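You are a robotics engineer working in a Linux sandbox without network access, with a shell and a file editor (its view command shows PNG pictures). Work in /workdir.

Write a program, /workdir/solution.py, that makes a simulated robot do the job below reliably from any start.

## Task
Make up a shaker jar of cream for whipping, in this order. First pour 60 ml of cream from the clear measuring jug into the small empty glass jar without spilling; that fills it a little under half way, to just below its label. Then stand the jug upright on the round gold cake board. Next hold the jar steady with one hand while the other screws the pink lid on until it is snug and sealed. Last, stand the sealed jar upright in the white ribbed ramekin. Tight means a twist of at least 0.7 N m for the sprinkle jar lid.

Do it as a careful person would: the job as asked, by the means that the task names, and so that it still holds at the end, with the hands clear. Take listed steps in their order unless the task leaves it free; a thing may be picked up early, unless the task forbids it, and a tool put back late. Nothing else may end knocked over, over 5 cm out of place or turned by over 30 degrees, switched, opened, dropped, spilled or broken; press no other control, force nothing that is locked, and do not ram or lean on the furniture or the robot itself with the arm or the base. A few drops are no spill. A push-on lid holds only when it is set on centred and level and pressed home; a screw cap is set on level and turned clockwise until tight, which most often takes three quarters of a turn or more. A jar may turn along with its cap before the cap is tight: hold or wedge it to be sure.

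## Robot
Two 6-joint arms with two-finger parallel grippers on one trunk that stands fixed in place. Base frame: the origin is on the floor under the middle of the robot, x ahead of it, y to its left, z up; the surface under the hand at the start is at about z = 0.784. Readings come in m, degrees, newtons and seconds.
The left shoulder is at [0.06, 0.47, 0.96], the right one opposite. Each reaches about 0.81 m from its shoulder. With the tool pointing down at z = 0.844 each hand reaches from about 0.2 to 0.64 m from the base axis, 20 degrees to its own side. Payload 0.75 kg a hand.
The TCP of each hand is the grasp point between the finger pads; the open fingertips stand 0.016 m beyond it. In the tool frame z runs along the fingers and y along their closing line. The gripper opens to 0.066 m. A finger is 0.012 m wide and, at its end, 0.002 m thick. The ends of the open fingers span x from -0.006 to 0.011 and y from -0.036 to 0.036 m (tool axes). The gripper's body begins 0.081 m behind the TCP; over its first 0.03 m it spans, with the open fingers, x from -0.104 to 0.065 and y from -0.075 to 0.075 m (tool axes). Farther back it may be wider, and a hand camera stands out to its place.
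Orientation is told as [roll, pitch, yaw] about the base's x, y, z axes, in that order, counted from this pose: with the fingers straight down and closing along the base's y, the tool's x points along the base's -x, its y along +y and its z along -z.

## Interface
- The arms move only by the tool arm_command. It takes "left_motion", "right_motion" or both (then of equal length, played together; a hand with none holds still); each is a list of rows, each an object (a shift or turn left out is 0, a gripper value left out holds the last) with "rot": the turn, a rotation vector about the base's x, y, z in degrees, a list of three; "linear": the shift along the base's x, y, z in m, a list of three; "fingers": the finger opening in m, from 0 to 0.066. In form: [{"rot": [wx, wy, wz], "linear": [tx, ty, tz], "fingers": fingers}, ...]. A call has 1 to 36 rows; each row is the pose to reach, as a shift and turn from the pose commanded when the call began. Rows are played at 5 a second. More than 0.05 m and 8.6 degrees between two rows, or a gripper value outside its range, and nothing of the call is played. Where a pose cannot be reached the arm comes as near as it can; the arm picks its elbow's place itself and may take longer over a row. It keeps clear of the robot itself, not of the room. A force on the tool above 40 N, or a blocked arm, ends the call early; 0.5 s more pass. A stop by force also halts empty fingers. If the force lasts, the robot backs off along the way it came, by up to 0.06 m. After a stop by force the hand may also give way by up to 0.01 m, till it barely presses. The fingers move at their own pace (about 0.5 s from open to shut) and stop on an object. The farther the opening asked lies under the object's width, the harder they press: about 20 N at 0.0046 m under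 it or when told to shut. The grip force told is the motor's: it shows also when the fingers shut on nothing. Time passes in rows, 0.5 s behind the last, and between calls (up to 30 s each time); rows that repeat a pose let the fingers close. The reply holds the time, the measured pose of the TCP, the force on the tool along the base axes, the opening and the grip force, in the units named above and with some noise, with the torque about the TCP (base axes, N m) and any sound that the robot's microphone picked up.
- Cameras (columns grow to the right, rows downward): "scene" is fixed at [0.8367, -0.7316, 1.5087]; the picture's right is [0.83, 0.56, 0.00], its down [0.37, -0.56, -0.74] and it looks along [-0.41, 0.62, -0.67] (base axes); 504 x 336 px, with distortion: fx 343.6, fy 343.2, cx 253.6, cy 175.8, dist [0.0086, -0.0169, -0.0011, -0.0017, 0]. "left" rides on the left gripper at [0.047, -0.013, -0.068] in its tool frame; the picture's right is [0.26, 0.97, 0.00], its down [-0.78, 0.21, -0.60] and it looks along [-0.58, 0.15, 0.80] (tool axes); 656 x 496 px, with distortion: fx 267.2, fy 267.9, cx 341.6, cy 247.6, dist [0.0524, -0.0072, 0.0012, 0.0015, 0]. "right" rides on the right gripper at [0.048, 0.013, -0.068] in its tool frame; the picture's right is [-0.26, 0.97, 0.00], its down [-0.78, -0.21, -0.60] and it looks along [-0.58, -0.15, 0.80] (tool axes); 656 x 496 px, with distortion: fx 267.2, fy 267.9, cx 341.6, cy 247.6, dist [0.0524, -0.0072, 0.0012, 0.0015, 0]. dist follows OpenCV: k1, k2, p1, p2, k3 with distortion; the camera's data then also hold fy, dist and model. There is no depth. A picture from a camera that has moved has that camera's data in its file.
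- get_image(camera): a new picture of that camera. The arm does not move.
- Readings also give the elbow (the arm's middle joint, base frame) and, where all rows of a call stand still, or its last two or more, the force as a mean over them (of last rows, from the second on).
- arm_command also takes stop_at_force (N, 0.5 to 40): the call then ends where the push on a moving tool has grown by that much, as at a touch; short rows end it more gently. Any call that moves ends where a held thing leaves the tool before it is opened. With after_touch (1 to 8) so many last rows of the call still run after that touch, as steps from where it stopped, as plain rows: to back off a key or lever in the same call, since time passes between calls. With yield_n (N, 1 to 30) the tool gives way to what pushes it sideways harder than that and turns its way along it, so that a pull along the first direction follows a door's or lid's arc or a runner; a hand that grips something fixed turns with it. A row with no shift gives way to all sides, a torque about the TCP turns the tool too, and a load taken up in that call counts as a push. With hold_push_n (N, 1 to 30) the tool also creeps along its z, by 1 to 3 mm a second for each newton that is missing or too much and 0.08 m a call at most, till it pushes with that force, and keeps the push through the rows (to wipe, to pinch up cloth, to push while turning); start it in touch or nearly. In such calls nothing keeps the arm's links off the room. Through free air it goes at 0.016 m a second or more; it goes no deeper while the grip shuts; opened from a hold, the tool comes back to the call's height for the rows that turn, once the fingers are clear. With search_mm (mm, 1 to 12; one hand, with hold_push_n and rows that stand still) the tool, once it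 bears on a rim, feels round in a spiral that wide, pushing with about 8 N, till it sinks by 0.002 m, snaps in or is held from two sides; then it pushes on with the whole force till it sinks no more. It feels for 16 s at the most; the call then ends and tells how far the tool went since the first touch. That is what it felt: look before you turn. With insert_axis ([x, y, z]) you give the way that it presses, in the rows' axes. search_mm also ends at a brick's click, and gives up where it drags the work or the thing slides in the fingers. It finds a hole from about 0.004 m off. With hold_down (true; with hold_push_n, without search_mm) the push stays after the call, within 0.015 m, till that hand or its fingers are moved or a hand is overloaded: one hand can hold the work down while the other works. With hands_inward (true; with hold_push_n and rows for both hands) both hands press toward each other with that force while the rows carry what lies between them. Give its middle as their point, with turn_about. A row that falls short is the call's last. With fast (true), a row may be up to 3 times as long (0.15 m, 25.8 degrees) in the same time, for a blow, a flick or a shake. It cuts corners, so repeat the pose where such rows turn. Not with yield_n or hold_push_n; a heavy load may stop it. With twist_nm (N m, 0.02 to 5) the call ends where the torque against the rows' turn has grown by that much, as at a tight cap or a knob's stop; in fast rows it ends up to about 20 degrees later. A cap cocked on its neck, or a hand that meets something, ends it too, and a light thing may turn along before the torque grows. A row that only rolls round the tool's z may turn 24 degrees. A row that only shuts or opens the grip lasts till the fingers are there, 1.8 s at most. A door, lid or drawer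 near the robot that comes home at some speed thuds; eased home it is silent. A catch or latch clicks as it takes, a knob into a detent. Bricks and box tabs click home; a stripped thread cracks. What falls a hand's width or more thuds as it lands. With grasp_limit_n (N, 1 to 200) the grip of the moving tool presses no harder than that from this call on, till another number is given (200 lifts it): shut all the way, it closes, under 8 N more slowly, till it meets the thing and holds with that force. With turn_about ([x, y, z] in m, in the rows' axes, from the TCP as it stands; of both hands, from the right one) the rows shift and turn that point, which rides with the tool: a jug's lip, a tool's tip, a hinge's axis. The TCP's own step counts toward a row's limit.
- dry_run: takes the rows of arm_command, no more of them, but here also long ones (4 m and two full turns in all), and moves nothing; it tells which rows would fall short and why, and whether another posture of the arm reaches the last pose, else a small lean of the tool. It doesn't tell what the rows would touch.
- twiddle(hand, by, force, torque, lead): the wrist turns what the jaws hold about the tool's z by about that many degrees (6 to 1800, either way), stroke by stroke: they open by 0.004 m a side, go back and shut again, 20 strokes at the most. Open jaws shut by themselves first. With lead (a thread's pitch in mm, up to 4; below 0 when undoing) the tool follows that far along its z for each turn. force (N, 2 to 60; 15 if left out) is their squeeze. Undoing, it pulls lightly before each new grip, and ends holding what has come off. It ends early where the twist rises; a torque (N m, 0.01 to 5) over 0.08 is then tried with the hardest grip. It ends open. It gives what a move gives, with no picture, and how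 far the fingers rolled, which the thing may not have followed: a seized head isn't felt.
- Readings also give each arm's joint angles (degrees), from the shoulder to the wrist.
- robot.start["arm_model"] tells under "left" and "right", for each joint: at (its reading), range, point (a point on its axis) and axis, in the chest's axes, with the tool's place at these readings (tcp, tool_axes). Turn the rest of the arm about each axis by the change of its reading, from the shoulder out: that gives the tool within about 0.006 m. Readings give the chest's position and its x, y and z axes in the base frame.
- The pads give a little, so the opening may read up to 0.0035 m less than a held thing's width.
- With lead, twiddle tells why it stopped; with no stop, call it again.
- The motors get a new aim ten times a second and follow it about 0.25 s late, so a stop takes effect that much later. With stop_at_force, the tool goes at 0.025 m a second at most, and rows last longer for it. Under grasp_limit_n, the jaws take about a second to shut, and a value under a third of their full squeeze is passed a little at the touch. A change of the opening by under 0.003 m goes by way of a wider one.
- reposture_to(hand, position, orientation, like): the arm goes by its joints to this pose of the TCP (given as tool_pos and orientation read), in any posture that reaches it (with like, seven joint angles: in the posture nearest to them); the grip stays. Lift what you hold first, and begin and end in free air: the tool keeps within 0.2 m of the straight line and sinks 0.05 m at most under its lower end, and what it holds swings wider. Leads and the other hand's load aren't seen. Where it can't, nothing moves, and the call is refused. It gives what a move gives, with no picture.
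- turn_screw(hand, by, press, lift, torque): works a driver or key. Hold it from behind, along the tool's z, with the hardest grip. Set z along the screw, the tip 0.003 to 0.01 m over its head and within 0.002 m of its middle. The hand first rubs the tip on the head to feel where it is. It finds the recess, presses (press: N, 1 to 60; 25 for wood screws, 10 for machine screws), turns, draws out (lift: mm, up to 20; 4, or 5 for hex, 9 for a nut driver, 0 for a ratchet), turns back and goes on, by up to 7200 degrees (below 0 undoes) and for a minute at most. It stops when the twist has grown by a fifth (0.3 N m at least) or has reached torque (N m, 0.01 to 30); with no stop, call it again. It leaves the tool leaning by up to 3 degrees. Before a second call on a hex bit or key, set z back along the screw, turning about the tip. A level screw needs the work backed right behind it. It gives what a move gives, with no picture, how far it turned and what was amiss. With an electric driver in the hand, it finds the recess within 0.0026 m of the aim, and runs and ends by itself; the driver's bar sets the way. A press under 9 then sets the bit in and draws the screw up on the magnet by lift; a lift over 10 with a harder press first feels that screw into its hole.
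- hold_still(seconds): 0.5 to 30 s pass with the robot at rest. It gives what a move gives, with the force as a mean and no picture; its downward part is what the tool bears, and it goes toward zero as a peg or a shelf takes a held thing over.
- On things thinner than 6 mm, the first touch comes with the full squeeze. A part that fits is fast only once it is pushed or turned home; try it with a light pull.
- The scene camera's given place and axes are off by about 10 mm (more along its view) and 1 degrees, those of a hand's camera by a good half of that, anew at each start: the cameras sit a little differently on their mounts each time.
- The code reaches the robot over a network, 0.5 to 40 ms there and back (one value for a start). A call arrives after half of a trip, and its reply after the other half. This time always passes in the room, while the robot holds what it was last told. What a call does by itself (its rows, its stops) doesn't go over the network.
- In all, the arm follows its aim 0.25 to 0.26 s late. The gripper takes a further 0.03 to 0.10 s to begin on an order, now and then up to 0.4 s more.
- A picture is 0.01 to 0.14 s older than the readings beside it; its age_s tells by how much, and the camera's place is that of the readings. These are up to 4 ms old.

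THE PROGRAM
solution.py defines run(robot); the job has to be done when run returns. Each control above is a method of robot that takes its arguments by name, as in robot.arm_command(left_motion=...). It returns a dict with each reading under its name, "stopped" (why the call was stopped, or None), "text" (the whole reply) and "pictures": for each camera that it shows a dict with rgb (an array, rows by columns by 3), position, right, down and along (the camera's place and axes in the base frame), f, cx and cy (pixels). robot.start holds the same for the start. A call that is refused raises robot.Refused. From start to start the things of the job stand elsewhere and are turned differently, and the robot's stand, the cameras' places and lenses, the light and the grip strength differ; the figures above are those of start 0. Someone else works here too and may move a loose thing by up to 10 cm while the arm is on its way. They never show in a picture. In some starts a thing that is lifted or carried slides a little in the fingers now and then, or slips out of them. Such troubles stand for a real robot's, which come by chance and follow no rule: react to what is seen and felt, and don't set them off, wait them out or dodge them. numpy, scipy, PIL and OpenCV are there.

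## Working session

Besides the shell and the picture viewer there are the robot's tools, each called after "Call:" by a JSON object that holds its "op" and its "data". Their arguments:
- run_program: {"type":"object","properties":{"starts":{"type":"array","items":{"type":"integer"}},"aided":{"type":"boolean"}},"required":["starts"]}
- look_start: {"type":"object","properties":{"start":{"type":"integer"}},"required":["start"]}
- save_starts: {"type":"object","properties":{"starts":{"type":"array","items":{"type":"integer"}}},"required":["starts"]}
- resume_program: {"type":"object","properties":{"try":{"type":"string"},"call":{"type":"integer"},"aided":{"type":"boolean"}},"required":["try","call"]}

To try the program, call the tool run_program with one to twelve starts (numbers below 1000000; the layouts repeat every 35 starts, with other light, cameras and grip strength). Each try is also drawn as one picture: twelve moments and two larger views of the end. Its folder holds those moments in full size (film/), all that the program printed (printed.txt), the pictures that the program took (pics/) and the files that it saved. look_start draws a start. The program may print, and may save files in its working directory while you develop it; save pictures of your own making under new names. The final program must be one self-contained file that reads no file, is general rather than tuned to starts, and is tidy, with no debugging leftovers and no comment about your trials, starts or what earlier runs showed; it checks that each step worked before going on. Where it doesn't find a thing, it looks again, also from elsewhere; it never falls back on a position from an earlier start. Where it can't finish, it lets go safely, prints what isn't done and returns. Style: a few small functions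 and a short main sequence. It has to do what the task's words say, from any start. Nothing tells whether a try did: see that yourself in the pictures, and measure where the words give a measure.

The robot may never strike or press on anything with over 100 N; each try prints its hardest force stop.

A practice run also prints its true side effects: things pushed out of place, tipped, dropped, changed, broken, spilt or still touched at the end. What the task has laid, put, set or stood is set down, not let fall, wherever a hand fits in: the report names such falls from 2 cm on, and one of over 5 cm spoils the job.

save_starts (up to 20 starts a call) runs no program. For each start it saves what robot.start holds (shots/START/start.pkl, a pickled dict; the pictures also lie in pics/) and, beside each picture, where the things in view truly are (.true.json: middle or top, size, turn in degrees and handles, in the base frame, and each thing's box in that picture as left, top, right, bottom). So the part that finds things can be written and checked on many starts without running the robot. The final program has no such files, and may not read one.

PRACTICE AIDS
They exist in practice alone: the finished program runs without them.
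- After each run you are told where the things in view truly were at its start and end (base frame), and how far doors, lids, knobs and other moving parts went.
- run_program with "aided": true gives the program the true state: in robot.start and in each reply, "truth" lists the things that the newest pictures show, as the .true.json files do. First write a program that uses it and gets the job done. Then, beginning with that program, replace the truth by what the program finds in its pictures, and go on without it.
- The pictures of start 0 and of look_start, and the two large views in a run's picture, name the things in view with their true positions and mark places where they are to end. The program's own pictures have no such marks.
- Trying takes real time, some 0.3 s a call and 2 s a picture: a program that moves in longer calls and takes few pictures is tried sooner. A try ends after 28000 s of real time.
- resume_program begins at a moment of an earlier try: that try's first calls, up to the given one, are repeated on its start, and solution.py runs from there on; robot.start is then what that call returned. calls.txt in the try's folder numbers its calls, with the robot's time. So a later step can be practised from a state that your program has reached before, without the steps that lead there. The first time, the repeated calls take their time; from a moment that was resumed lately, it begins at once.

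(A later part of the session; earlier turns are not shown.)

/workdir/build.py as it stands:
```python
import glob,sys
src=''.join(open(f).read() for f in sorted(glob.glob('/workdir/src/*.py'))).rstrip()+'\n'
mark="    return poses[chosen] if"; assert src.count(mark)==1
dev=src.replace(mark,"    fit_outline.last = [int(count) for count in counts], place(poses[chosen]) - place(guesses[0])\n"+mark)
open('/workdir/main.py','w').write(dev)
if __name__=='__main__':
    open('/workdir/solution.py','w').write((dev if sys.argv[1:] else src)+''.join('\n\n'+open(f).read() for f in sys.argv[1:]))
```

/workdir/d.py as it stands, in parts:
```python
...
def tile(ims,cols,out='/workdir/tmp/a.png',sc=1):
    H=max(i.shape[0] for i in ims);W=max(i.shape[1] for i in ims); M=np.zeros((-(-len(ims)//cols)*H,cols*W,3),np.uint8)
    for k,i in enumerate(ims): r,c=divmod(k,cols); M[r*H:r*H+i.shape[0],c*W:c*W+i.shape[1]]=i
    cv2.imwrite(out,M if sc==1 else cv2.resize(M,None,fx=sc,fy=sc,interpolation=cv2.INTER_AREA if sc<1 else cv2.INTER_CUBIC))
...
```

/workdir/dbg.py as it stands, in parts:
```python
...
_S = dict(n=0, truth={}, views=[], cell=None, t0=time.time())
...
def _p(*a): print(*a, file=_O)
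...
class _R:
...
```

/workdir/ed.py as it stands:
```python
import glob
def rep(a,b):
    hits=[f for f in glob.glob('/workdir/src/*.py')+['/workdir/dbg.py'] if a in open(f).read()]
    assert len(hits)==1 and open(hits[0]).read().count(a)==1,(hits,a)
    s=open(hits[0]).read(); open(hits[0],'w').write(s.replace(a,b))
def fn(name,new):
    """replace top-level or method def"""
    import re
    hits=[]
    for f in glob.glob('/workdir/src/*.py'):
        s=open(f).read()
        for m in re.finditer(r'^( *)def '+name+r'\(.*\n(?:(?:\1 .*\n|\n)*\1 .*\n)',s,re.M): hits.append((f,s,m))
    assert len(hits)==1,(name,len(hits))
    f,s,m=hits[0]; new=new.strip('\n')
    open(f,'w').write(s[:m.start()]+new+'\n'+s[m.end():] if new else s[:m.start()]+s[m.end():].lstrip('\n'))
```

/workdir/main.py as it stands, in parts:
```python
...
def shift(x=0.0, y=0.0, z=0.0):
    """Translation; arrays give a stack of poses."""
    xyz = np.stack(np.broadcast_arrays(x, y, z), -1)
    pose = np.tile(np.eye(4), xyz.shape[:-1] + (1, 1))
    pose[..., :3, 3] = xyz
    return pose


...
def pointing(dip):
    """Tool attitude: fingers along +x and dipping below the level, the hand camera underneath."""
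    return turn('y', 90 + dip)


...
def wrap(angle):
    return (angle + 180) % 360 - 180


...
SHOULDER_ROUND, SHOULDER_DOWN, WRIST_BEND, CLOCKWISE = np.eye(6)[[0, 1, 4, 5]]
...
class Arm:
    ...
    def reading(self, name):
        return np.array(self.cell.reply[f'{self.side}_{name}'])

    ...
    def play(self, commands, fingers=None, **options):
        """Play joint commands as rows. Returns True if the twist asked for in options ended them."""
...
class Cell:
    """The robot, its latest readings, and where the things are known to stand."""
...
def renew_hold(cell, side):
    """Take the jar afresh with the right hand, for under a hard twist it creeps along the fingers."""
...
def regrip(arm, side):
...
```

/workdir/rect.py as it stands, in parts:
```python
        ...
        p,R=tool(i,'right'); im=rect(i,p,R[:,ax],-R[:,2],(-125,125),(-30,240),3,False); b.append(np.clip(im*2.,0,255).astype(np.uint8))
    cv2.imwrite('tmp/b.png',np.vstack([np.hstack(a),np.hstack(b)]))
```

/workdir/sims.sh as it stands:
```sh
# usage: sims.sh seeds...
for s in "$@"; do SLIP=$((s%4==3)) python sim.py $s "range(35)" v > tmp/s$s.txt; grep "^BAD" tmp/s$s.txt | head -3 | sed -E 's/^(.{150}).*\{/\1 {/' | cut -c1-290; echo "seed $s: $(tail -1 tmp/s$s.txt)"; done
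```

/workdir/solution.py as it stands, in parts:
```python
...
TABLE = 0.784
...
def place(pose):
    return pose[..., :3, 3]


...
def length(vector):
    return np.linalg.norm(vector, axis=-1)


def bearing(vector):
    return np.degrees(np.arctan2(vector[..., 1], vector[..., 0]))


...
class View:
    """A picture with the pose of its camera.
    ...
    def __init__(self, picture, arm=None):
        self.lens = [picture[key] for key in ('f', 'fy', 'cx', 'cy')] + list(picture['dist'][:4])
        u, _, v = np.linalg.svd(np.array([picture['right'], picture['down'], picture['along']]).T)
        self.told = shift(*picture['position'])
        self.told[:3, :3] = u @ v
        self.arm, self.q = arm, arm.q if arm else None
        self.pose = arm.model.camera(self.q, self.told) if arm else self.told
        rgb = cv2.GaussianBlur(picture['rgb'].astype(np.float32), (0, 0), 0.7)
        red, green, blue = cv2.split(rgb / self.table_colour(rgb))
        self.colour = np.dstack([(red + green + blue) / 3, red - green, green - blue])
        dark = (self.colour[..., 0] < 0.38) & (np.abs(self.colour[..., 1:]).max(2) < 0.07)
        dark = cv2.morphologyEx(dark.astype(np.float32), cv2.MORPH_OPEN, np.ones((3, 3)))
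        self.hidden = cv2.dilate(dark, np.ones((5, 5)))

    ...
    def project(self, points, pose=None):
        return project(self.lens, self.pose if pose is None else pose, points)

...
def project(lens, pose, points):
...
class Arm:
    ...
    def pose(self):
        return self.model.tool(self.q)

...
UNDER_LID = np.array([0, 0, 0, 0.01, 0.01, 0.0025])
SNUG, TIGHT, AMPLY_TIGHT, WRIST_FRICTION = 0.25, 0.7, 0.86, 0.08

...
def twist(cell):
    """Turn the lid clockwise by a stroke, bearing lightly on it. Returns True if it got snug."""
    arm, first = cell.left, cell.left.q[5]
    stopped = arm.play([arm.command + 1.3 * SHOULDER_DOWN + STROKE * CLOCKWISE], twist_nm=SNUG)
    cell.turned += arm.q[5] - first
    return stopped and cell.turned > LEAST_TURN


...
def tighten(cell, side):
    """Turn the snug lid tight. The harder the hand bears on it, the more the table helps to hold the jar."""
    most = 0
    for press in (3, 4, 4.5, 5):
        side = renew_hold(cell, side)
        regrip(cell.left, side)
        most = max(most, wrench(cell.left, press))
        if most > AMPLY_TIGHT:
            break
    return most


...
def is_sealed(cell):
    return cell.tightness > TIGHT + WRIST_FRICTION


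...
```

View /workdir/runs/041_start0/film.png

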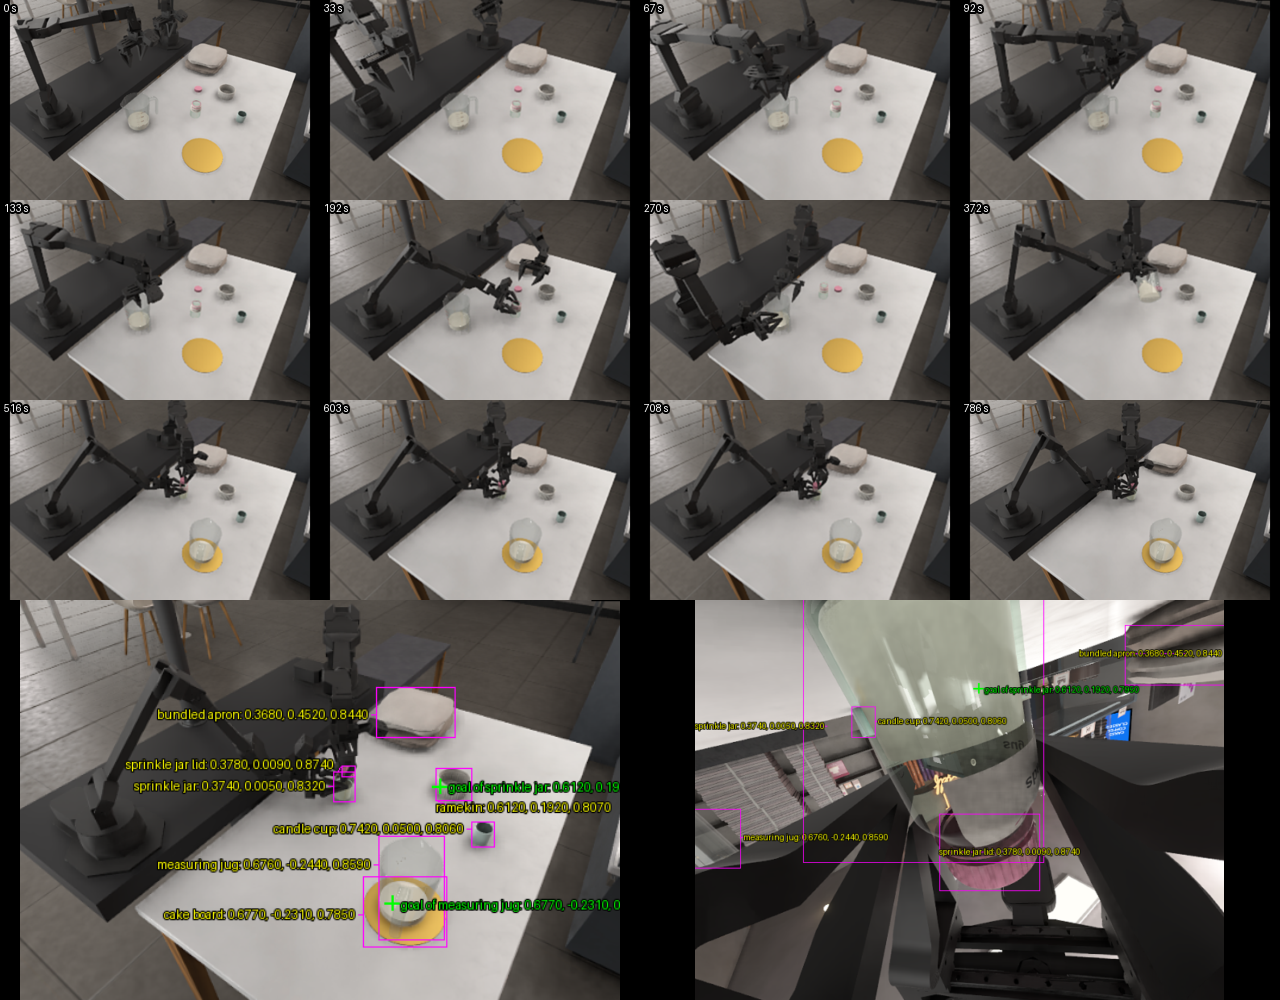

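```bash
cd /workdir && grep -E "^(543|544|545|546|547|559|56[0-4]|57[3-9]) " runs/041_start0/o.txt | cut -c1-200; echo; for r in runs/0{35,37,40,41}_*; do echo "${r#runs/} $(grep -E 'regrip>(glide|settle|set_fingers.* [1-9][0-9]N)' $r/o.txt | sed -E 's/\[ +/[/' | awk '{match($0,/p \[[^]]*\]/); n=split(substr($0,RSTART+3,RLENGTH-4),a," "); if ($0 ~ /set_fingers/) printf "| "; else printf "%.0f ", a[3]}')"; done
```

```text
543 725.8 l regrip>glide rows 11 p [389.2  20.1  97.2] q6 -110 gap 59.7 0N tz 0.03  lid(388,17,89 y-133 t0)  
544 727.1 l regrip>settle rows 4 p [391.3  18.8  99.5] q6 -110 gap 59.7 0N tz 0.03    
545 728.5 l regrip>settle rows 4 p [389.3  18.8  98.6] q6 -110 gap 59.7 0N tz 0.00    
546 729.8 l regrip>settle rows 4 p [390.   19.7  99.3] q6 -110 gap 59.7 0N tz -0.02    
547 731.2 l regrip>settle rows 4 p [389.8  19.2  99.3] q6 -110 gap 59.7 0N tz 0.03    
559 745.8 l regrip>glide rows 11 p [382.6  13.4  98.9] q6 -111 gap 60.2 0N tz 0.03    
560 747.3 l regrip>settle rows 4 p [383.8  14.1  99.6] q6 -111 gap 60.2 0N tz -0.02    
561 748.6 l regrip>settle rows 4 p [383.1  14.8  95. ] q6 -111 gap 60.2 0N tz -0.02    
562 750.0 l regrip>settle rows 4 p [382.7  13.   98.6] q6 -111 gap 60.2 0N tz 0.00    
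563 751.3 l regrip>settle rows 4 p [382.9  13.  100.5] q6 -111 gap 60.2 0N tz 0.00    
564 753.0 l regrip>set_fingers rows 2 p [383.2  13.3  99.7] q6 -111 gap 42.9 20N tz -0.03    
573 762.6 l regrip>set_fingers rows 2 p [378.    7.1  98.1] q6 -69 gap 60.2 0N tz 0.01    
574 765.3 l regrip>glide rows 11 p [375.2   8.1  97. ] q6 -111 gap 60.2 0N tz 0.04  lid(374,7,89 y169 t0)  
575 766.7 l regrip>settle rows 4 p [374.6  10.7  91.6] q6 -112 gap 60.2 0N tz 0.02    
576 768.0 l regrip>settle rows 4 p [374.   10.7  90.9] q6 -112 gap 60.2 0N tz -0.03    
577 769.4 l regrip>settle rows 4 p [375.3  11.3  90.2] q6 -112 gap 60.2 1N tz -0.02    
578 770.7 l regrip>settle rows 4 p [374.5  10.2  91. ] q6 -112 gap 60.5 1N tz -0.08    
579 772.3 l regrip>set_fingers rows 2 p [374.8  10.2  91. ] q6 -112 gap 42.7 20N tz -0.01  jar(373,8,46 y-135 t0) lid(373,8,89 y169 t0)  

035_start29 100 100 | 99 101 102 101 | 98 100 | 99 100 | 103 95 99 101 99 | 
035_start31 102 100 | 100 99 102 100 | 99 100 101 | 98 100 | 96 100 | 
035_start32 101 | 96 102 100 100 | 97 102 102 101 | 95 103 99 99 100 | 101 98 100 101 | 
035_start33 100 101 | 97 102 100 | 99 99 101 | 101 101 99 99 100 | 100 100 100 100 | 
035_start36 100 100 100 | 98 104 103 100 99 | 99 100 | 99 103 101 | 102 96 99 99 101 | 
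035_start37 102 101 | 101 | 99 99 100 | 98 102 102 101 101 | 99 99 100 | 
035_start38 102 101 99 101 100 | 100 100 | 100 100 100 99 100 | 100 | 99 101 97 97 102 | 
035_start51 104 100 | 99 98 102 100 | 98 100 | 96 101 | 96 102 102 101 | 
037_start112 101 101 | 101 100 100 | 100 | 94 104 102 98 96 | 96 98 102 100 102 | 96 102 105 101 | 
037_start115 101 | 101 102 102 101 | 101 | 100 | 100 97 98 99 101 | 102 100 100 101 101 | 100 | 100 101 | 101 | 96 97 100 100 | 100 100 | 100 | 98 103 102 100 | 
037_start127 104 101 98 102 103 | 100 99 100 | 97 103 101 100 97 | 100 100 98 101 102 | 102 96 97 100 | 
040_start0 100 | 100 | 98 100 102 101 102 | 97 99 103 99 101 | 95 98 102 101 | 101 | 99 100 99 101 | 102 102 102 102 101 | 98 104 98 100 102 | 97 102 103 101 | 97 104 100 | 99 99 100 102 99 | 100 105 103 100 101 | 
040_start115 103 103 101 | 102 100 101 | 100 102 98 100 | 102 102 102 101 | 101 96 96 101 | 100 101 | 101 | 100 | 100 98 99 99 100 | 105 102 99 101 | 99 98 102 102 100 | 102 100 100 | 100 | 
040_start13 99 101 102 100 | 102 102 100 101 | 101 | 100 99 100 | 97 101 101 | 99 103 101 98 99 | 99 99 101 101 | 102 100 | 100 102 101 100 | 100 100 | 100 99 103 102 100 | 99 100 | 100 | 
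041_start0 95 98 104 100 | 96 101 | 95 101 102 103 98 | 101 99 99 101 102 | 100 99 100 105 99 | 95 104 98 96 103 | 98 97 100 | 97 100 99 99 99 | 99 100 95 99 100 | 97 92 91 90 91 | 86 0 
```

```bash
cd /workdir && cat > e1.py <<'E'
from ed import *
rep("SNUG, TIGHT, AMPLY_TIGHT, WRIST_FRICTION = 0.25, 0.7, 0.86, 0.08","SNUG, TIGHT, AMPLY_TIGHT = 0.25, 0.73, 0.86")
rep("for press in (3, 4, 4.5, 5):","for press in (3, 3.5, 2.5, 4):")
rep("cell.tightness > TIGHT + WRIST_FRICTION","cell.tightness > TIGHT")
rep('''"""Turn the snug lid tight. The harder the hand bears on it, the more the table helps to hold the jar."""''',
    '''"""Turn the snug lid tight, bearing on it so that the table helps to hold the jar. Returns the greatest twist."""''')
E
python e1.py; rm -f tmp/resume.txt; bash sims.sh 0 3; python build.py; awk 'length>120' solution.py | wc -l; python -m pyflakes solution.py 2>&1 | head; cp solution.py tmp/solution_042.py
```

```text
seed 0: 35 of 35
seed 3: 35 of 35
0
python3.13: No module named pyflakes
```

Call:
{"op": "run_program", "data": {"starts": [210,212,213,215,216,218,219,221,222,224,225,227]}}

```text
start 210: the program ran to its end; ended at 765 s after 570 calls; force stops 0; side effects: none; picture: runs/042_start210/film.png
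truly, at the start (base frame, m): measuring jug middle [0.352, -0.231, 0.856], turned 57.0 degrees; sprinkle jar middle [0.542, -0.04, 0.83], turned 31.0 degrees; cake board middle [0.677, -0.231, 0.785], turned -110.0 degrees; ramekin middle [0.612, 0.192, 0.807], turned 134.0 degrees; sprinkle jar lid middle [0.462, 0.15, 0.791], turned -90.0 degrees; bundled apron middle [0.368, 0.452, 0.844], turned -82.0 degrees
truly, at the end (base frame, m): measuring jug middle [0.678, -0.24, 0.859], turned -75.0 degrees; sprinkle jar middle [0.609, 0.192, 0.838], turned 89.0 degrees; cake board middle [0.677, -0.231, 0.785], turned -110.0 degrees; ramekin middle [0.612, 0.192, 0.807], turned 134.0 degrees; bundled apron middle [0.368, 0.452, 0.844], turned -82.0 degrees; bundled apron middle [0.37, 0.465, 0.806], turned -90.0 degrees
Looking again: the jar is not where it was.
Done: about 59 ml of cream, sealed with 0.91 N m.

start 212: the program ran to its end; ended at 756 s after 554 calls; force stops 0; side effects: none; picture: runs/042_start212/film.png
truly, at the start (base frame, m): measuring jug middle [0.282, -0.113, 0.856], turned 98.0 degrees; sprinkle jar middle [0.23, 0.11, 0.83], turned -31.0 degrees; cake board middle [0.464, -0.157, 0.785], turned -16.0 degrees; ramekin middle [0.414, 0.116, 0.807], turned 119.0 degrees; sprinkle jar lid middle [0.311, 0.15, 0.791], turned -90.0 degrees; bundled apron middle [0.368, 0.452, 0.844], turned -82.0 degrees; candle cup middle [0.591, 0.05, 0.806], turned -90.0 degrees; bundled apron middle [0.37, 0.465, 0.806], turned -90.0 degrees
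truly, at the end (base frame, m): measuring jug middle [0.475, -0.167, 0.859], turned -46.0 degrees; sprinkle jar middle [0.415, 0.116, 0.838], turned 38.0 degrees; cake board middle [0.464, -0.157, 0.785], turned -16.0 degrees; ramekin middle [0.414, 0.116, 0.807], turned 119.0 degrees; bundled apron middle [0.368, 0.452, 0.844], turned -82.0 degrees; bundled apron middle [0.37, 0.465, 0.806], turned -90.0 degrees
Done: about 61 ml of cream, sealed with 1.00 N m.

start 213: the program ran to its end; ended at 710 s after 537 calls; force stops 0; side effects: none; picture: runs/042_start213/film.png
truly, at the start (base frame, m): measuring jug middle [0.371, -0.271, 0.856], turned 22.0 degrees; sprinkle jar middle [0.268, 0.02, 0.83], turned -9.0 degrees; cake board middle [0.694, -0.139, 0.785], turned 170.0 degrees; ramekin middle [0.532, 0.012, 0.807], turned -87.0 degrees; sprinkle jar lid middle [0.4, 0.099, 0.791], turned -90.0 degrees
truly, at the end (base frame, m): measuring jug middle [0.692, -0.156, 0.859], turned -90.0 degrees; sprinkle jar middle [0.53, 0.012, 0.838], turned 41.0 degrees; cake board middle [0.694, -0.139, 0.785], turned 170.0 degrees; ramekin middle [0.532, 0.012, 0.807], turned -87.0 degrees; bundled apron middle [0.368, 0.452, 0.844], turned -82.0 degrees; bundled apron middle [0.37, 0.465, 0.806], turned -90.0 degrees
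Done: about 60 ml of cream, sealed with 0.98 N m.

start 215: the program ran to its end; ended at 777 s after 587 calls; force stops 0; side effects: none; picture: runs/042_start215/film.png
truly, at the start (base frame, m): measuring jug middle [0.371, -0.16, 0.856], turned 24.0 degrees; sprinkle jar middle [0.413, 0.04, 0.83], turned -52.0 degrees; cake board middle [0.614, -0.182, 0.785], turned -112.0 degrees; ramekin middle [0.619, 0.219, 0.807], turned -69.0 degrees; sprinkle jar lid middle [0.4, 0.182, 0.791], turned -90.0 degrees; bundled apron middle [0.368, 0.402, 0.844], turned -82.0 degrees; bundled apron middle [0.37, 0.415, 0.806], turned -90.0 degrees
truly, at the end (base frame, m): measuring jug middle [0.615, -0.196, 0.859], turned -76.0 degrees; sprinkle jar middle [0.617, 0.222, 0.838], turned -20.0 degrees; cake board middle [0.614, -0.182, 0.785], turned -112.0 degrees; ramekin middle [0.619, 0.219, 0.807], turned -69.0 degrees; bundled apron middle [0.368, 0.402, 0.844], turned -82.0 degrees; bundled apron middle [0.37, 0.415, 0.806], turned -90.0 degrees
Looking again: the jar is not where it was.
Done: about 58 ml of cream, sealed with 0.99 N m.

start 216: the program ran to its end; ended at 526 s after 408 calls; force stops 0; side effects: none; picture: runs/042_start216/film.png
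truly, at the start (base frame, m): measuring jug middle [0.292, -0.104, 0.856], turned -8.0 degrees; sprinkle jar middle [0.336, 0.073, 0.83], turned -134.0 degrees; cake board middle [0.525, -0.127, 0.785], turned -34.0 degrees; ramekin middle [0.558, 0.105, 0.807], turned 123.0 degrees; sprinkle jar lid middle [0.4, 0.215, 0.791], turned -90.0 degrees; bundled apron middle [0.368, 0.452, 0.844], turned -82.0 degrees; bundled apron middle [0.37, 0.465, 0.806], turned -90.0 degrees
truly, at the end (base frame, m): measuring jug middle [0.534, -0.137, 0.859], turned -47.0 degrees; sprinkle jar middle [0.557, 0.112, 0.838], turned -92.0 degrees; cake board middle [0.525, -0.127, 0.785], turned -34.0 degrees; ramekin middle [0.558, 0.105, 0.807], turned 123.0 degrees; bundled apron middle [0.368, 0.452, 0.844], turned -82.0 degrees; bundled apron middle [0.37, 0.465, 0.806], turned -90.0 degrees
Done: about 59 ml of cream, sealed with 0.89 N m.

start 218: the program ran to its end; ended at 787 s after 579 calls; force stops 0; side effects: none; picture: runs/042_start218/film.png
truly, at the start (base frame, m): measuring jug middle [0.286, -0.151, 0.856], turned -53.0 degrees; sprinkle jar middle [0.228, 0.027, 0.83], turned -62.0 degrees; cake board middle [0.499, -0.114, 0.785], turned -79.0 degrees; ramekin middle [0.473, 0.068, 0.807], turned -13.0 degrees; sprinkle jar lid middle [0.296, 0.15, 0.791], turned -90.0 degrees; bundled apron middle [0.368, 0.452, 0.844], turned -82.0 degrees; candle cup middle [0.576, 0.05, 0.806], turned -90.0 degrees
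truly, at the end (base frame, m): measuring jug middle [0.513, -0.122, 0.859], turned -30.0 degrees; sprinkle jar middle [0.472, 0.068, 0.838], turned -33.0 degrees; cake board middle [0.499, -0.114, 0.785], turned -79.0 degrees; ramekin middle [0.473, 0.068, 0.807], turned -13.0 degrees; bundled apron middle [0.368, 0.452, 0.844], turned -82.0 degrees; bundled apron middle [0.37, 0.465, 0.806], turned -90.0 degrees
Looking again: the right arm took another posture.
Done: about 59 ml of cream, sealed with 1.08 N m.

start 219: the program ran to its end; ended at 864 s after 633 calls; force stops 0; side effects: none; picture: runs/042_start219/film.png
truly, at the start (base frame, m): measuring jug middle [0.371, -0.361, 0.856], turned -88.0 degrees; sprinkle jar middle [0.449, -0.15, 0.83], turned 115.0 degrees; cake board middle [0.605, -0.369, 0.785], turned -148.0 degrees; ramekin middle [0.569, 0.042, 0.807], turned -137.0 degrees; sprinkle jar lid middle [0.4, -0.005, 0.791], turned -90.0 degrees
truly, at the end (base frame, m): measuring jug middle [0.605, -0.382, 0.859], turned -73.0 degrees; sprinkle jar middle [0.568, 0.04, 0.838], turned 159.0 degrees; cake board middle [0.605, -0.369, 0.785], turned -148.0 degrees; ramekin middle [0.569, 0.042, 0.807], turned -137.0 degrees; bundled apron middle [0.368, 0.452, 0.844], turned -82.0 degrees; bundled apron middle [0.37, 0.465, 0.806], turned -90.0 degrees
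Done: about 59 ml of cream, sealed with 0.94 N m.

start 221: the program ran to its end; ended at 533 s after 414 calls; force stops 0; side effects: none; picture: runs/042_start221/film.png
truly, at the start (base frame, m): measuring jug middle [0.267, -0.072, 0.856], turned 8.0 degrees; sprinkle jar middle [0.308, 0.072, 0.83], turned -49.0 degrees; cake board middle [0.598, -0.096, 0.785], turned -1.0 degrees; ramekin middle [0.587, 0.204, 0.807], turned -88.0 degrees; sprinkle jar lid middle [0.4, 0.227, 0.791], turned -90.0 degrees; bundled apron middle [0.368, 0.452, 0.844], turned -82.0 degrees; bundled apron middle [0.37, 0.465, 0.806], turned -90.0 degrees
truly, at the end (base frame, m): measuring jug middle [0.608, -0.097, 0.859], turned -68.0 degrees; sprinkle jar middle [0.584, 0.2, 0.838], turned -7.0 degrees; cake board middle [0.598, -0.096, 0.785], turned -1.0 degrees; ramekin middle [0.587, 0.204, 0.807], turned -88.0 degrees; bundled apron middle [0.368, 0.452, 0.844], turned -82.0 degrees; bundled apron middle [0.37, 0.465, 0.806], turned -90.0 degrees
Done: about 59 ml of cream, sealed with 0.91 N m.

start 222: the program ran to its end; ended at 791 s after 594 calls; force stops 0; side effects: none; picture: runs/042_start222/film.png
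truly, at the start (base frame, m): measuring jug middle [0.286, -0.301, 0.856], turned -126.0 degrees; sprinkle jar middle [0.447, -0.155, 0.83], turned 71.0 degrees; cake board middle [0.574, -0.336, 0.785], turned 173.0 degrees; ramekin middle [0.56, 0.025, 0.807], turned 9.0 degrees; bundled apron middle [0.368, 0.352, 0.844], turned -82.0 degrees; bundled apron middle [0.37, 0.365, 0.806], turned -90.0 degrees; sprinkle jar lid middle [0.4, -0.025, 0.791], turned -90.0 degrees
truly, at the end (base frame, m): measuring jug middle [0.577, -0.351, 0.859], turned -75.0 degrees; sprinkle jar middle [0.549, 0.02, 0.838], turned 126.0 degrees; cake board middle [0.574, -0.336, 0.785], turned 173.0 degrees; ramekin middle [0.56, 0.025, 0.807], turned 9.0 degrees; bundled apron middle [0.368, 0.352, 0.844], turned -82.0 degrees; bundled apron middle [0.37, 0.365, 0.806], turned -90.0 degrees
Done: about 60 ml of cream, sealed with 1.05 N m.

start 224: the program ran to its end; ended at 729 s after 539 calls; force stops 0; side effects: none; picture: runs/042_start224/film.png
truly, at the start (base frame, m): measuring jug middle [0.292, -0.193, 0.856], turned -149.0 degrees; sprinkle jar middle [0.315, 0.157, 0.83], turned 25.0 degrees; cake board middle [0.638, -0.114, 0.785], turned -87.0 degrees; ramekin middle [0.635, 0.164, 0.807], turned -31.0 degrees; sprinkle jar lid middle [0.4, 0.168, 0.791], turned -90.0 degrees
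truly, at the end (base frame, m): measuring jug middle [0.643, -0.13, 0.859], turned -75.0 degrees; sprinkle jar middle [0.633, 0.163, 0.838], turned 83.0 degrees; cake board middle [0.638, -0.114, 0.785], turned -87.0 degrees; ramekin middle [0.635, 0.164, 0.807], turned -31.0 degrees; bundled apron middle [0.368, 0.602, 0.844], turned -82.0 degrees; bundled apron middle [0.37, 0.615, 0.806], turned -90.0 degrees
Done: about 59 ml of cream, sealed with 0.95 N m.

start 225: the program ran to its end; ended at 989 s after 771 calls; force stops 0; side effects: none; picture: runs/042_start225/film.png
truly, at the start (base frame, m): measuring jug middle [0.354, -0.254, 0.856], turned -53.0 degrees; sprinkle jar middle [0.284, -0.061, 0.83], turned -110.0 degrees; cake board middle [0.619, -0.325, 0.785], turned 43.0 degrees; ramekin middle [0.551, -0.043, 0.807], turned -47.0 degrees; bundled apron middle [0.418, 0.352, 0.844], turned -82.0 degrees; bundled apron middle [0.42, 0.365, 0.806], turned -90.0 degrees; sprinkle jar lid middle [0.388, 0.05, 0.791], turned -90.0 degrees
truly, at the end (base frame, m): measuring jug middle [0.621, -0.337, 0.859], turned -74.0 degrees; sprinkle jar middle [0.55, -0.04, 0.838], turned 158.0 degrees; cake board middle [0.619, -0.325, 0.785], turned 43.0 degrees; ramekin middle [0.551, -0.043, 0.807], turned -47.0 degrees; bundled apron middle [0.418, 0.352, 0.844], turned -82.0 degrees; bundled apron middle [0.42, 0.365, 0.806], turned -90.0 degrees
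Looking again: the lid does not get tight.
Done: about 58 ml of cream, sealed with 0.81 N m.

start 227: the program ran to its end; ended at 801 s after 607 calls; force stops 0; side effects: none; picture: runs/042_start227/film.png
truly, at the start (base frame, m): measuring jug middle [0.45, -0.189, 0.856], turned 85.0 degrees; sprinkle jar middle [0.359, 0.085, 0.83], turned 76.0 degrees; cake board middle [0.699, -0.303, 0.785], turned -155.0 degrees; ramekin middle [0.602, 0.02, 0.807], turned 131.0 degrees; sprinkle jar lid middle [0.495, 0.1, 0.791], turned -90.0 degrees; bundled apron middle [0.368, 0.402, 0.844], turned -82.0 degrees; bundled apron middle [0.37, 0.415, 0.806], turned -90.0 degrees
truly, at the end (base frame, m): measuring jug middle [0.694, -0.314, 0.859], turned -105.0 degrees; sprinkle jar middle [0.601, 0.016, 0.838], turned 118.0 degrees; cake board middle [0.699, -0.303, 0.785], turned -155.0 degrees; ramekin middle [0.602, 0.02, 0.807], turned 131.0 degrees; bundled apron middle [0.368, 0.402, 0.844], turned -82.0 degrees; bundled apron middle [0.37, 0.415, 0.806], turned -90.0 degrees
Looking again: the jar is not where it was.
Done: about 59 ml of cream, sealed with 0.74 N m.
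```

```bash
cd /workdir && cat > t63.py <<'E'
from d import *
ims=[];ends=[]
for k in sorted(glob.glob(f'runs/{sys.argv[1]}_*')):
    F=sorted(glob.glob(k+'/pics/*_left.json'),key=lambda f:int(f.split('/')[-1].split('_')[0]))
    J=[json.load(open(f)) for f in F]
    low=[i for i in range(3,len(F)) if J[i]['position'][2]<TABLE+.06 and length(np.subtract(J[i]['position'],J[i-3]['position']))<.002]
    p=J[low[-1]]; p['rgb']=cv2.imread(F[low[-1]][:-5]+'.png')[...,::-1]; v=View(p)
    # level panorama about the camera
    az,el=np.meshgrid(bearing(v.pose[:2,2])+np.linspace(35,-35,980),np.linspace(.5,-.34,672))
    P=place(v.pose)+np.dstack([np.cos(np.radians(az)),np.sin(np.radians(az)),el])
    im=cv2.remap(np.ascontiguousarray(p['rgb'][...,::-1]),v.project(P).astype(np.float32),None,cv2.INTER_CUBIC)[:,290:690].copy()
    cv2.putText(im,k.split('start')[1],(5,25),0,.9,(0,0,255),2); ims.append(im)
    ends.append(cv2.imread(k+'/film.png')[600:,:640])
tile(ims,6,sc=.7); tile(ends,3,'tmp/b.png',sc=.85)
E
python t63.py 042; python build.py; cmp solution.py tmp/solution_042.py
```

```text
(no output)
```

View /workdir/tmp/a.png

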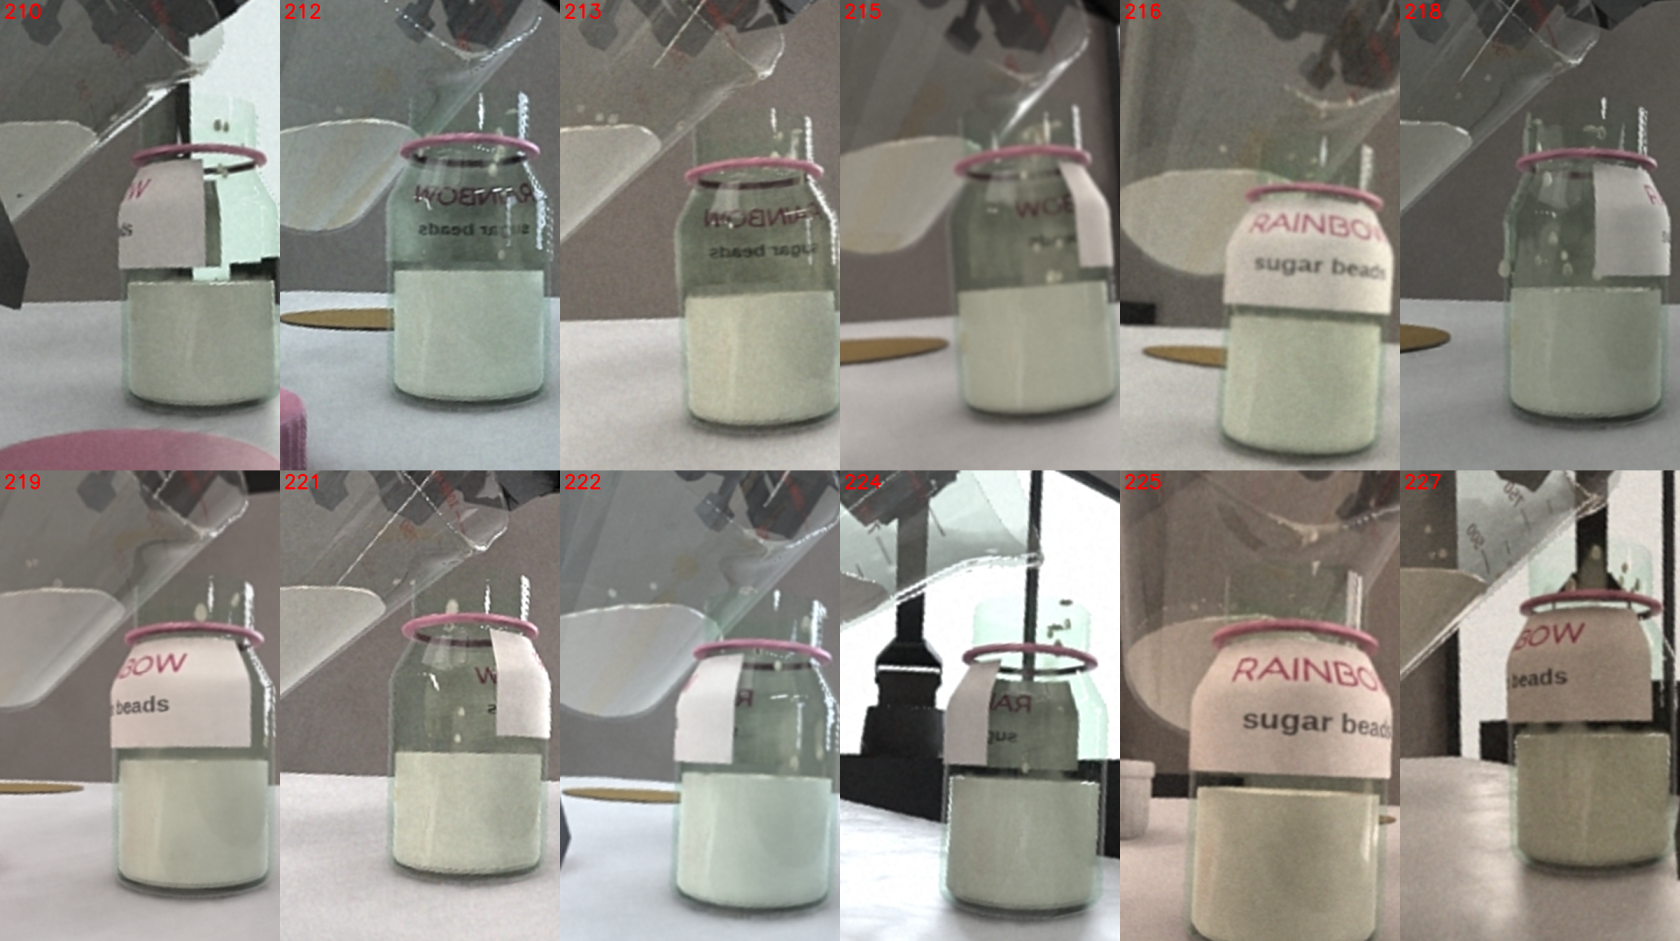

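View /workdir/tmp/b.png

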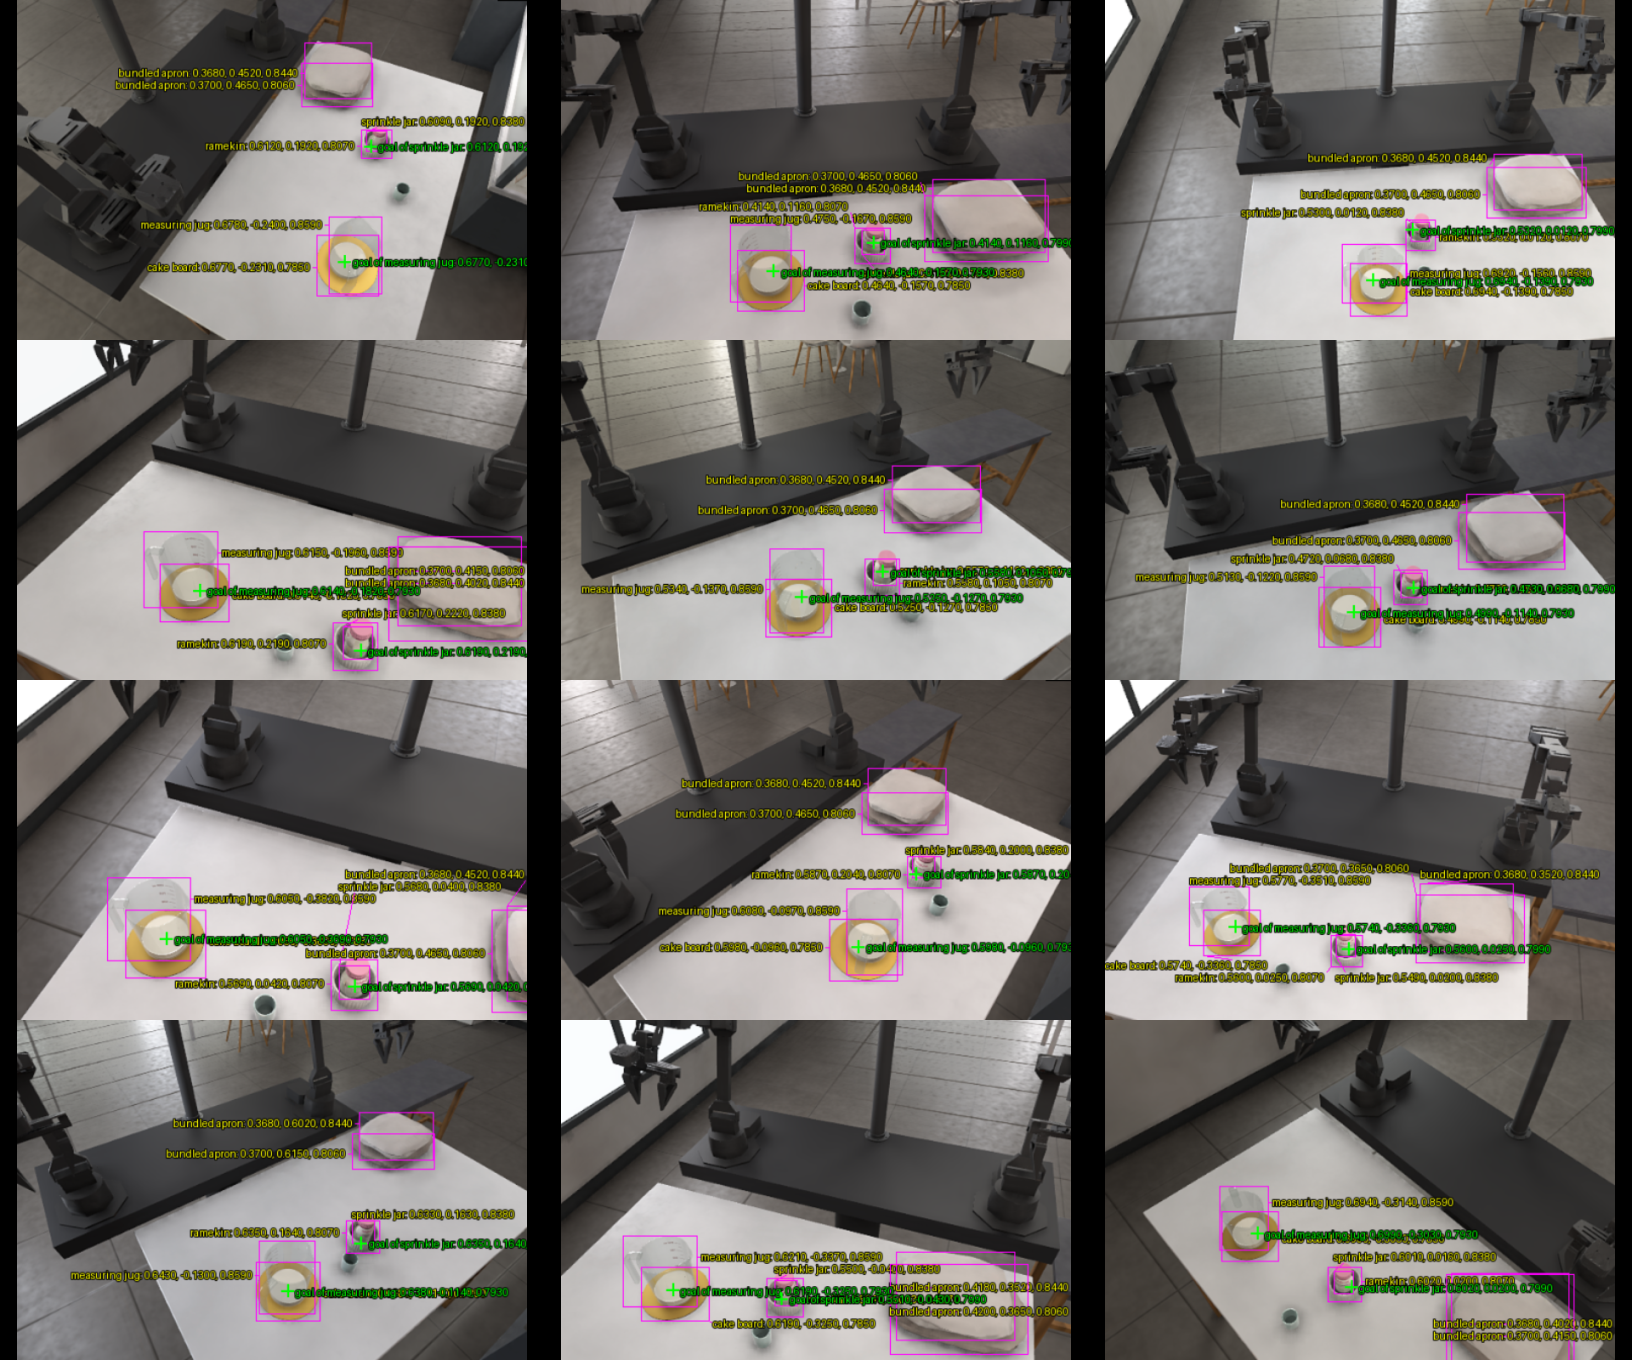

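```bash
cd /workdir && cat > exp.py <<'E'
def _st():
    t = _S['truth']; return np.array([t['jar'][3], t['lid'][3], t['jar'][0] * 1000, t['jar'][1] * 1000])
def run(robot):
    global HOLD_GRIP
    cell = Cell(_R(robot)); arm, side = cell.left, cell.side
    for d, h, press, extra in ((-3, 58, 3, 0), (-3, 58, 0, 0), (-10, 58, 0, 0), (8, 58, 0, 0), (18, 56, 0, 0), (-3, 53, 0, 0), (-13, 58, 0, 0),
                               (-10, 58, 3, 0), (8, 58, 3, 0), (18, 56, 3, 0), (-3, 53, 3, 0), (-3, 58, 3, 0), (-3, 58, 2.5, 'down'), (-3, 58, 3, 'roll+'), (-3, 58, 3, 'roll-'), (-3, 58, 3, 'side+'), (-3, 58, 3, 'side-')):
        HOLD_GRIP = shift(z=h / 1000) @ pointing(11) @ shift(z=d / 1000)
        try:
            side = renew_hold(cell, side)
            regrip(arm, side)
            r = cell.right; c0 = r.command
            arm.play([arm.command + press * SHOULDER_DOWN])
            if extra: r.play([c0 + {'down': 2.5 * SHOULDER_DOWN, 'roll+': 4 * CLOCKWISE, 'roll-': -4 * CLOCKWISE, 'side+': 2 * SHOULDER_ROUND, 'side-': -2 * SHOULDER_ROUND}[extra]])
            a, out, gaps = _st(), [], []
            for _ in range(8):
                arm.play([arm.command + 3.5 * CLOCKWISE]); out.append(arm.reading('wrist_torque')[2]); gaps.append(r.gap * 1000)
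            _p('RESULT', d, h, press, extra, f"max {max(out):.2f} mean {np.mean(out[2:]):.2f} fz {arm.reading('force')[2]:.0f} rtz {r.reading('wrist_torque')[2]:.2f}", (np.array(out) * 100).astype(int), f'gap {min(gaps):.1f}-{max(gaps):.1f}', wrap(_st() - a))
            if extra: r.play([c0])
            arm.play([arm.command - press * SHOULDER_DOWN - 2 * CLOCKWISE])
        except Trouble: break
E
echo /workdir/runs/040_start0/state_433_tighten.pkl > tmp/resume.txt; python build.py dbg.py exp.py; grep -n reposture runs/042_start218/calls.txt | awk '{printf "%s@%s ", $1, $2}' | sed -E 's/[0-9]+://g'; cat runs/042_start218/pics/*010*json | head -40; ls runs/042_start218/pics | head
```

```text
2@2.1 3@4.0 4@5.7 7@8.6 10@11.5 13@14.0 16@16.7 19@20.8 22@23.3 25@26.1 28@28.7 31@31.3 34@34.5 37@38.4 38@40.2 41@42.7 44@45.5 47@48.2 50@53.1 53@55.7 56@58.2 59@60.8 62@63.7 65@66.2 68@68.8 71@72.4 73@82.4 75@87.1 92@109.9 103@131.8 105@135.6 106@137.7 109@140.8 112@144.8 115@148.4 116@150.4 119@153.2 122@159.0 125@162.9 127@167.9 129@172.7 152@196.9 164@215.7 166@221.3 167@223.6 170@228.2 173@231.6 176@235.4 177@237.3 180@240.7 183@243.5 186@246.7 188@250.8 190@257.1 212@281.4 225@304.2 226@307.4 227@308.9 306@386.0 320@411.8 322@418.4 323@420.6 326@425.0 329@428.3 332@432.1 333@434.1 336@437.4 339@440.4 342@443.4 344@447.4 346@451.6 347@453.4 348@457.5 349@461.2 351@465.1 352@467.6 355@472.5 358@475.8 361@479.5 362@481.8 365@485.1 368@489.8 371@492.9 373@496.6 375@500.8 376@502.6 402@535.6 484@653.0 488@663.9 489@666.5 492@670.0 495@675.2 498@678.7 499@680.6 502@684.2 505@690.1 508@694.0 510@698.6 512@703.3 539@733.1 552@754.7 554@758.5 555@760.7 558@764.0 561@769.2 564@773.0 565@775.4 568@778.8 571@784.1 574@787.4 {"position": [0.3519, 0.2524, 1.1536], "right": [-0.8217, -0.5062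, 0.262], "down": [-0.5676, 0.6846, -0.4573], "along": [0.0521, -0.5245, -0.8498], "f": 267.2, "cx": 341.6, "cy": 247.6, "fy": 267.9, "dist": [0.0524, -0.0072, 0.0012, 0.0015, 0], "model": "radial", "age_s": 0.116}000_left.json
000_left.png
000_right.json
000_right.png
000_scene.json
000_scene.png
001_scene.json
001_scene.png
007_left.json
007_left.png
```

Call:
{"op": "resume_program", "data": {"try": "040_start0", "call": 433, "aided": true}}

```text
start 0: the program ran to its end; ended at 994 s after 389 calls; force stops 0; side effects: bead jar is still touched; bead jar/cap is still touched; picture: runs/043_start0/film.png
truly, at the start (base frame, m): measuring jug middle [0.352, -0.231, 0.856], turned 57.0 degrees; sprinkle jar middle [0.542, -0.04, 0.83], turned 31.0 degrees; cake board middle [0.677, -0.231, 0.785], turned -110.0 degrees; ramekin middle [0.612, 0.192, 0.807], turned 134.0 degrees; sprinkle jar lid middle [0.462, 0.15, 0.791], turned -90.0 degrees; bundled apron middle [0.368, 0.452, 0.844], turned -82.0 degrees
truly, at the end (base frame, m): measuring jug middle [0.676, -0.244, 0.859], turned -75.0 degrees; sprinkle jar middle [0.362, 0.019, 0.83], turned 138.0 degrees; cake board middle [0.677, -0.231, 0.785], turned -110.0 degrees; ramekin middle [0.612, 0.192, 0.807], turned 134.0 degrees; sprinkle jar lid middle [0.362, 0.019, 0.873], turned 83.0 degrees; candle cup middle [0.742, 0.05, 0.806], turned -90.0 degrees; bundled apron middle [0.368, 0.452, 0.844], turned -82.0 degrees; bundled apron middle [0.37, 0.465, 0.806], turned -90.0 degrees
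```

```bash
cd /workdir; rm -f tmp/resume.txt; python build.py; cmp solution.py tmp/solution_042.py; grep -E "RESULT|TROUBLE" runs/043_start0/o.txt | cut -c1-170
```

```text
RESULT -3 58 3 0 max 0.76 mean 0.64 fz 11 rtz -0.44 [50 56 66 67 65 65 76 43] gap 50.5-50.5 [ -4. -20.   1.  -2.]
RESULT -3 58 0 0 max 0.75 mean 0.53 fz -2 rtz -0.59 [32 28 40 56 45 46 56 75] gap 47.0-49.7 [-24. -25.  -7.  -7.]
RESULT -10 58 0 0 max 0.73 mean 0.53 fz 0 rtz -0.57 [70 70 64 52 40 34 56 73] gap 50.0-51.8 [-25. -25.   1.   0.]
RESULT 8 58 0 0 max 1.07 mean 0.65 fz -1 rtz -0.40 [ 37  59 102 107  47  37  28  67] gap 45.9-47.3 [-23. -23.  -5.  -3.]
RESULT 18 56 0 0 max 0.95 mean 0.80 fz -3 rtz -0.61 [53 47 61 82 79 86 79 95] gap 44.6-45.1 [-14. -13.  -1.  -3.]
RESULT -3 53 0 0 max 0.63 mean 0.56 fz 0 rtz -0.22 [51 56 57 63 61 54 52 49] gap 47.0-48.6 [-25. -24.  -4.  -4.]
RESULT -13 58 0 0 max 0.72 mean 0.41 fz 2 rtz -0.38 [72 66 63 25 28 35 43 53] gap 48.6-50.8 [-25. -25.   9.   5.]
RESULT -10 58 3 0 max 0.78 mean 0.63 fz 20 rtz -0.51 [61 40 64 78 74 45 54 60] gap 49.7-51.0 [-8. -8.  2.  0.]
RESULT 8 58 3 0 max 0.82 mean 0.72 fz 18 rtz -0.39 [44 62 56 82 77 82 75 57] gap 46.7-47.0 [-7. -8.  1. -3.]
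RESULT 18 56 3 0 max 1.79 mean 1.39 fz 17 rtz -1.57 [ 31  51  72 111 135 161 179 176] gap 44.8-46.7 [-6. -6.  1.  1.]
RESULT -3 53 3 0 max 0.78 mean 0.64 fz 11 rtz -0.59 [37 53 53 60 77 78 57 56] gap 47.3-49.4 [-25. -25.  -3.  -6.]
RESULT -3 58 3 0 max 0.63 mean 0.50 fz 18 rtz -0.31 [51 36 41 56 59 63 35 43] gap 50.0-50.0 [ 0. -1.  0.  0.]
RESULT -3 58 2.5 down max 0.81 mean 0.58 fz 12 rtz -0.44 [81 60 46 63 69 49 61 62] gap 48.6-50.0 [-12. -11.  -1.  -3.]
RESULT -3 58 3 roll+ max 0.81 mean 0.68 fz 10 rtz -0.45 [43 55 64 76 81 59 62 68] gap 48.1-49.7 [-24. -24.  -2.  -6.]
RESULT -3 58 3 roll- max 0.67 mean 0.56 fz 18 rtz -0.64 [52 50 55 67 43 54 52 67] gap 47.5-49.4 [-25. -26.  -6.  -5.]
RESULT -3 58 3 side+ max 0.73 mean 0.56 fz 16 rtz -0.10 [66 73 73 65 52 53 59 34] gap 50.0-50.2 [-1. -2.  0.  0.]
RESULT -3 58 3 side- max 0.56 mean 0.47 fz 14 rtz -0.52 [15 33 37 56 49 47 43 53] gap 46.7-49.4 [-26. -26.  -5.  -8.]
```

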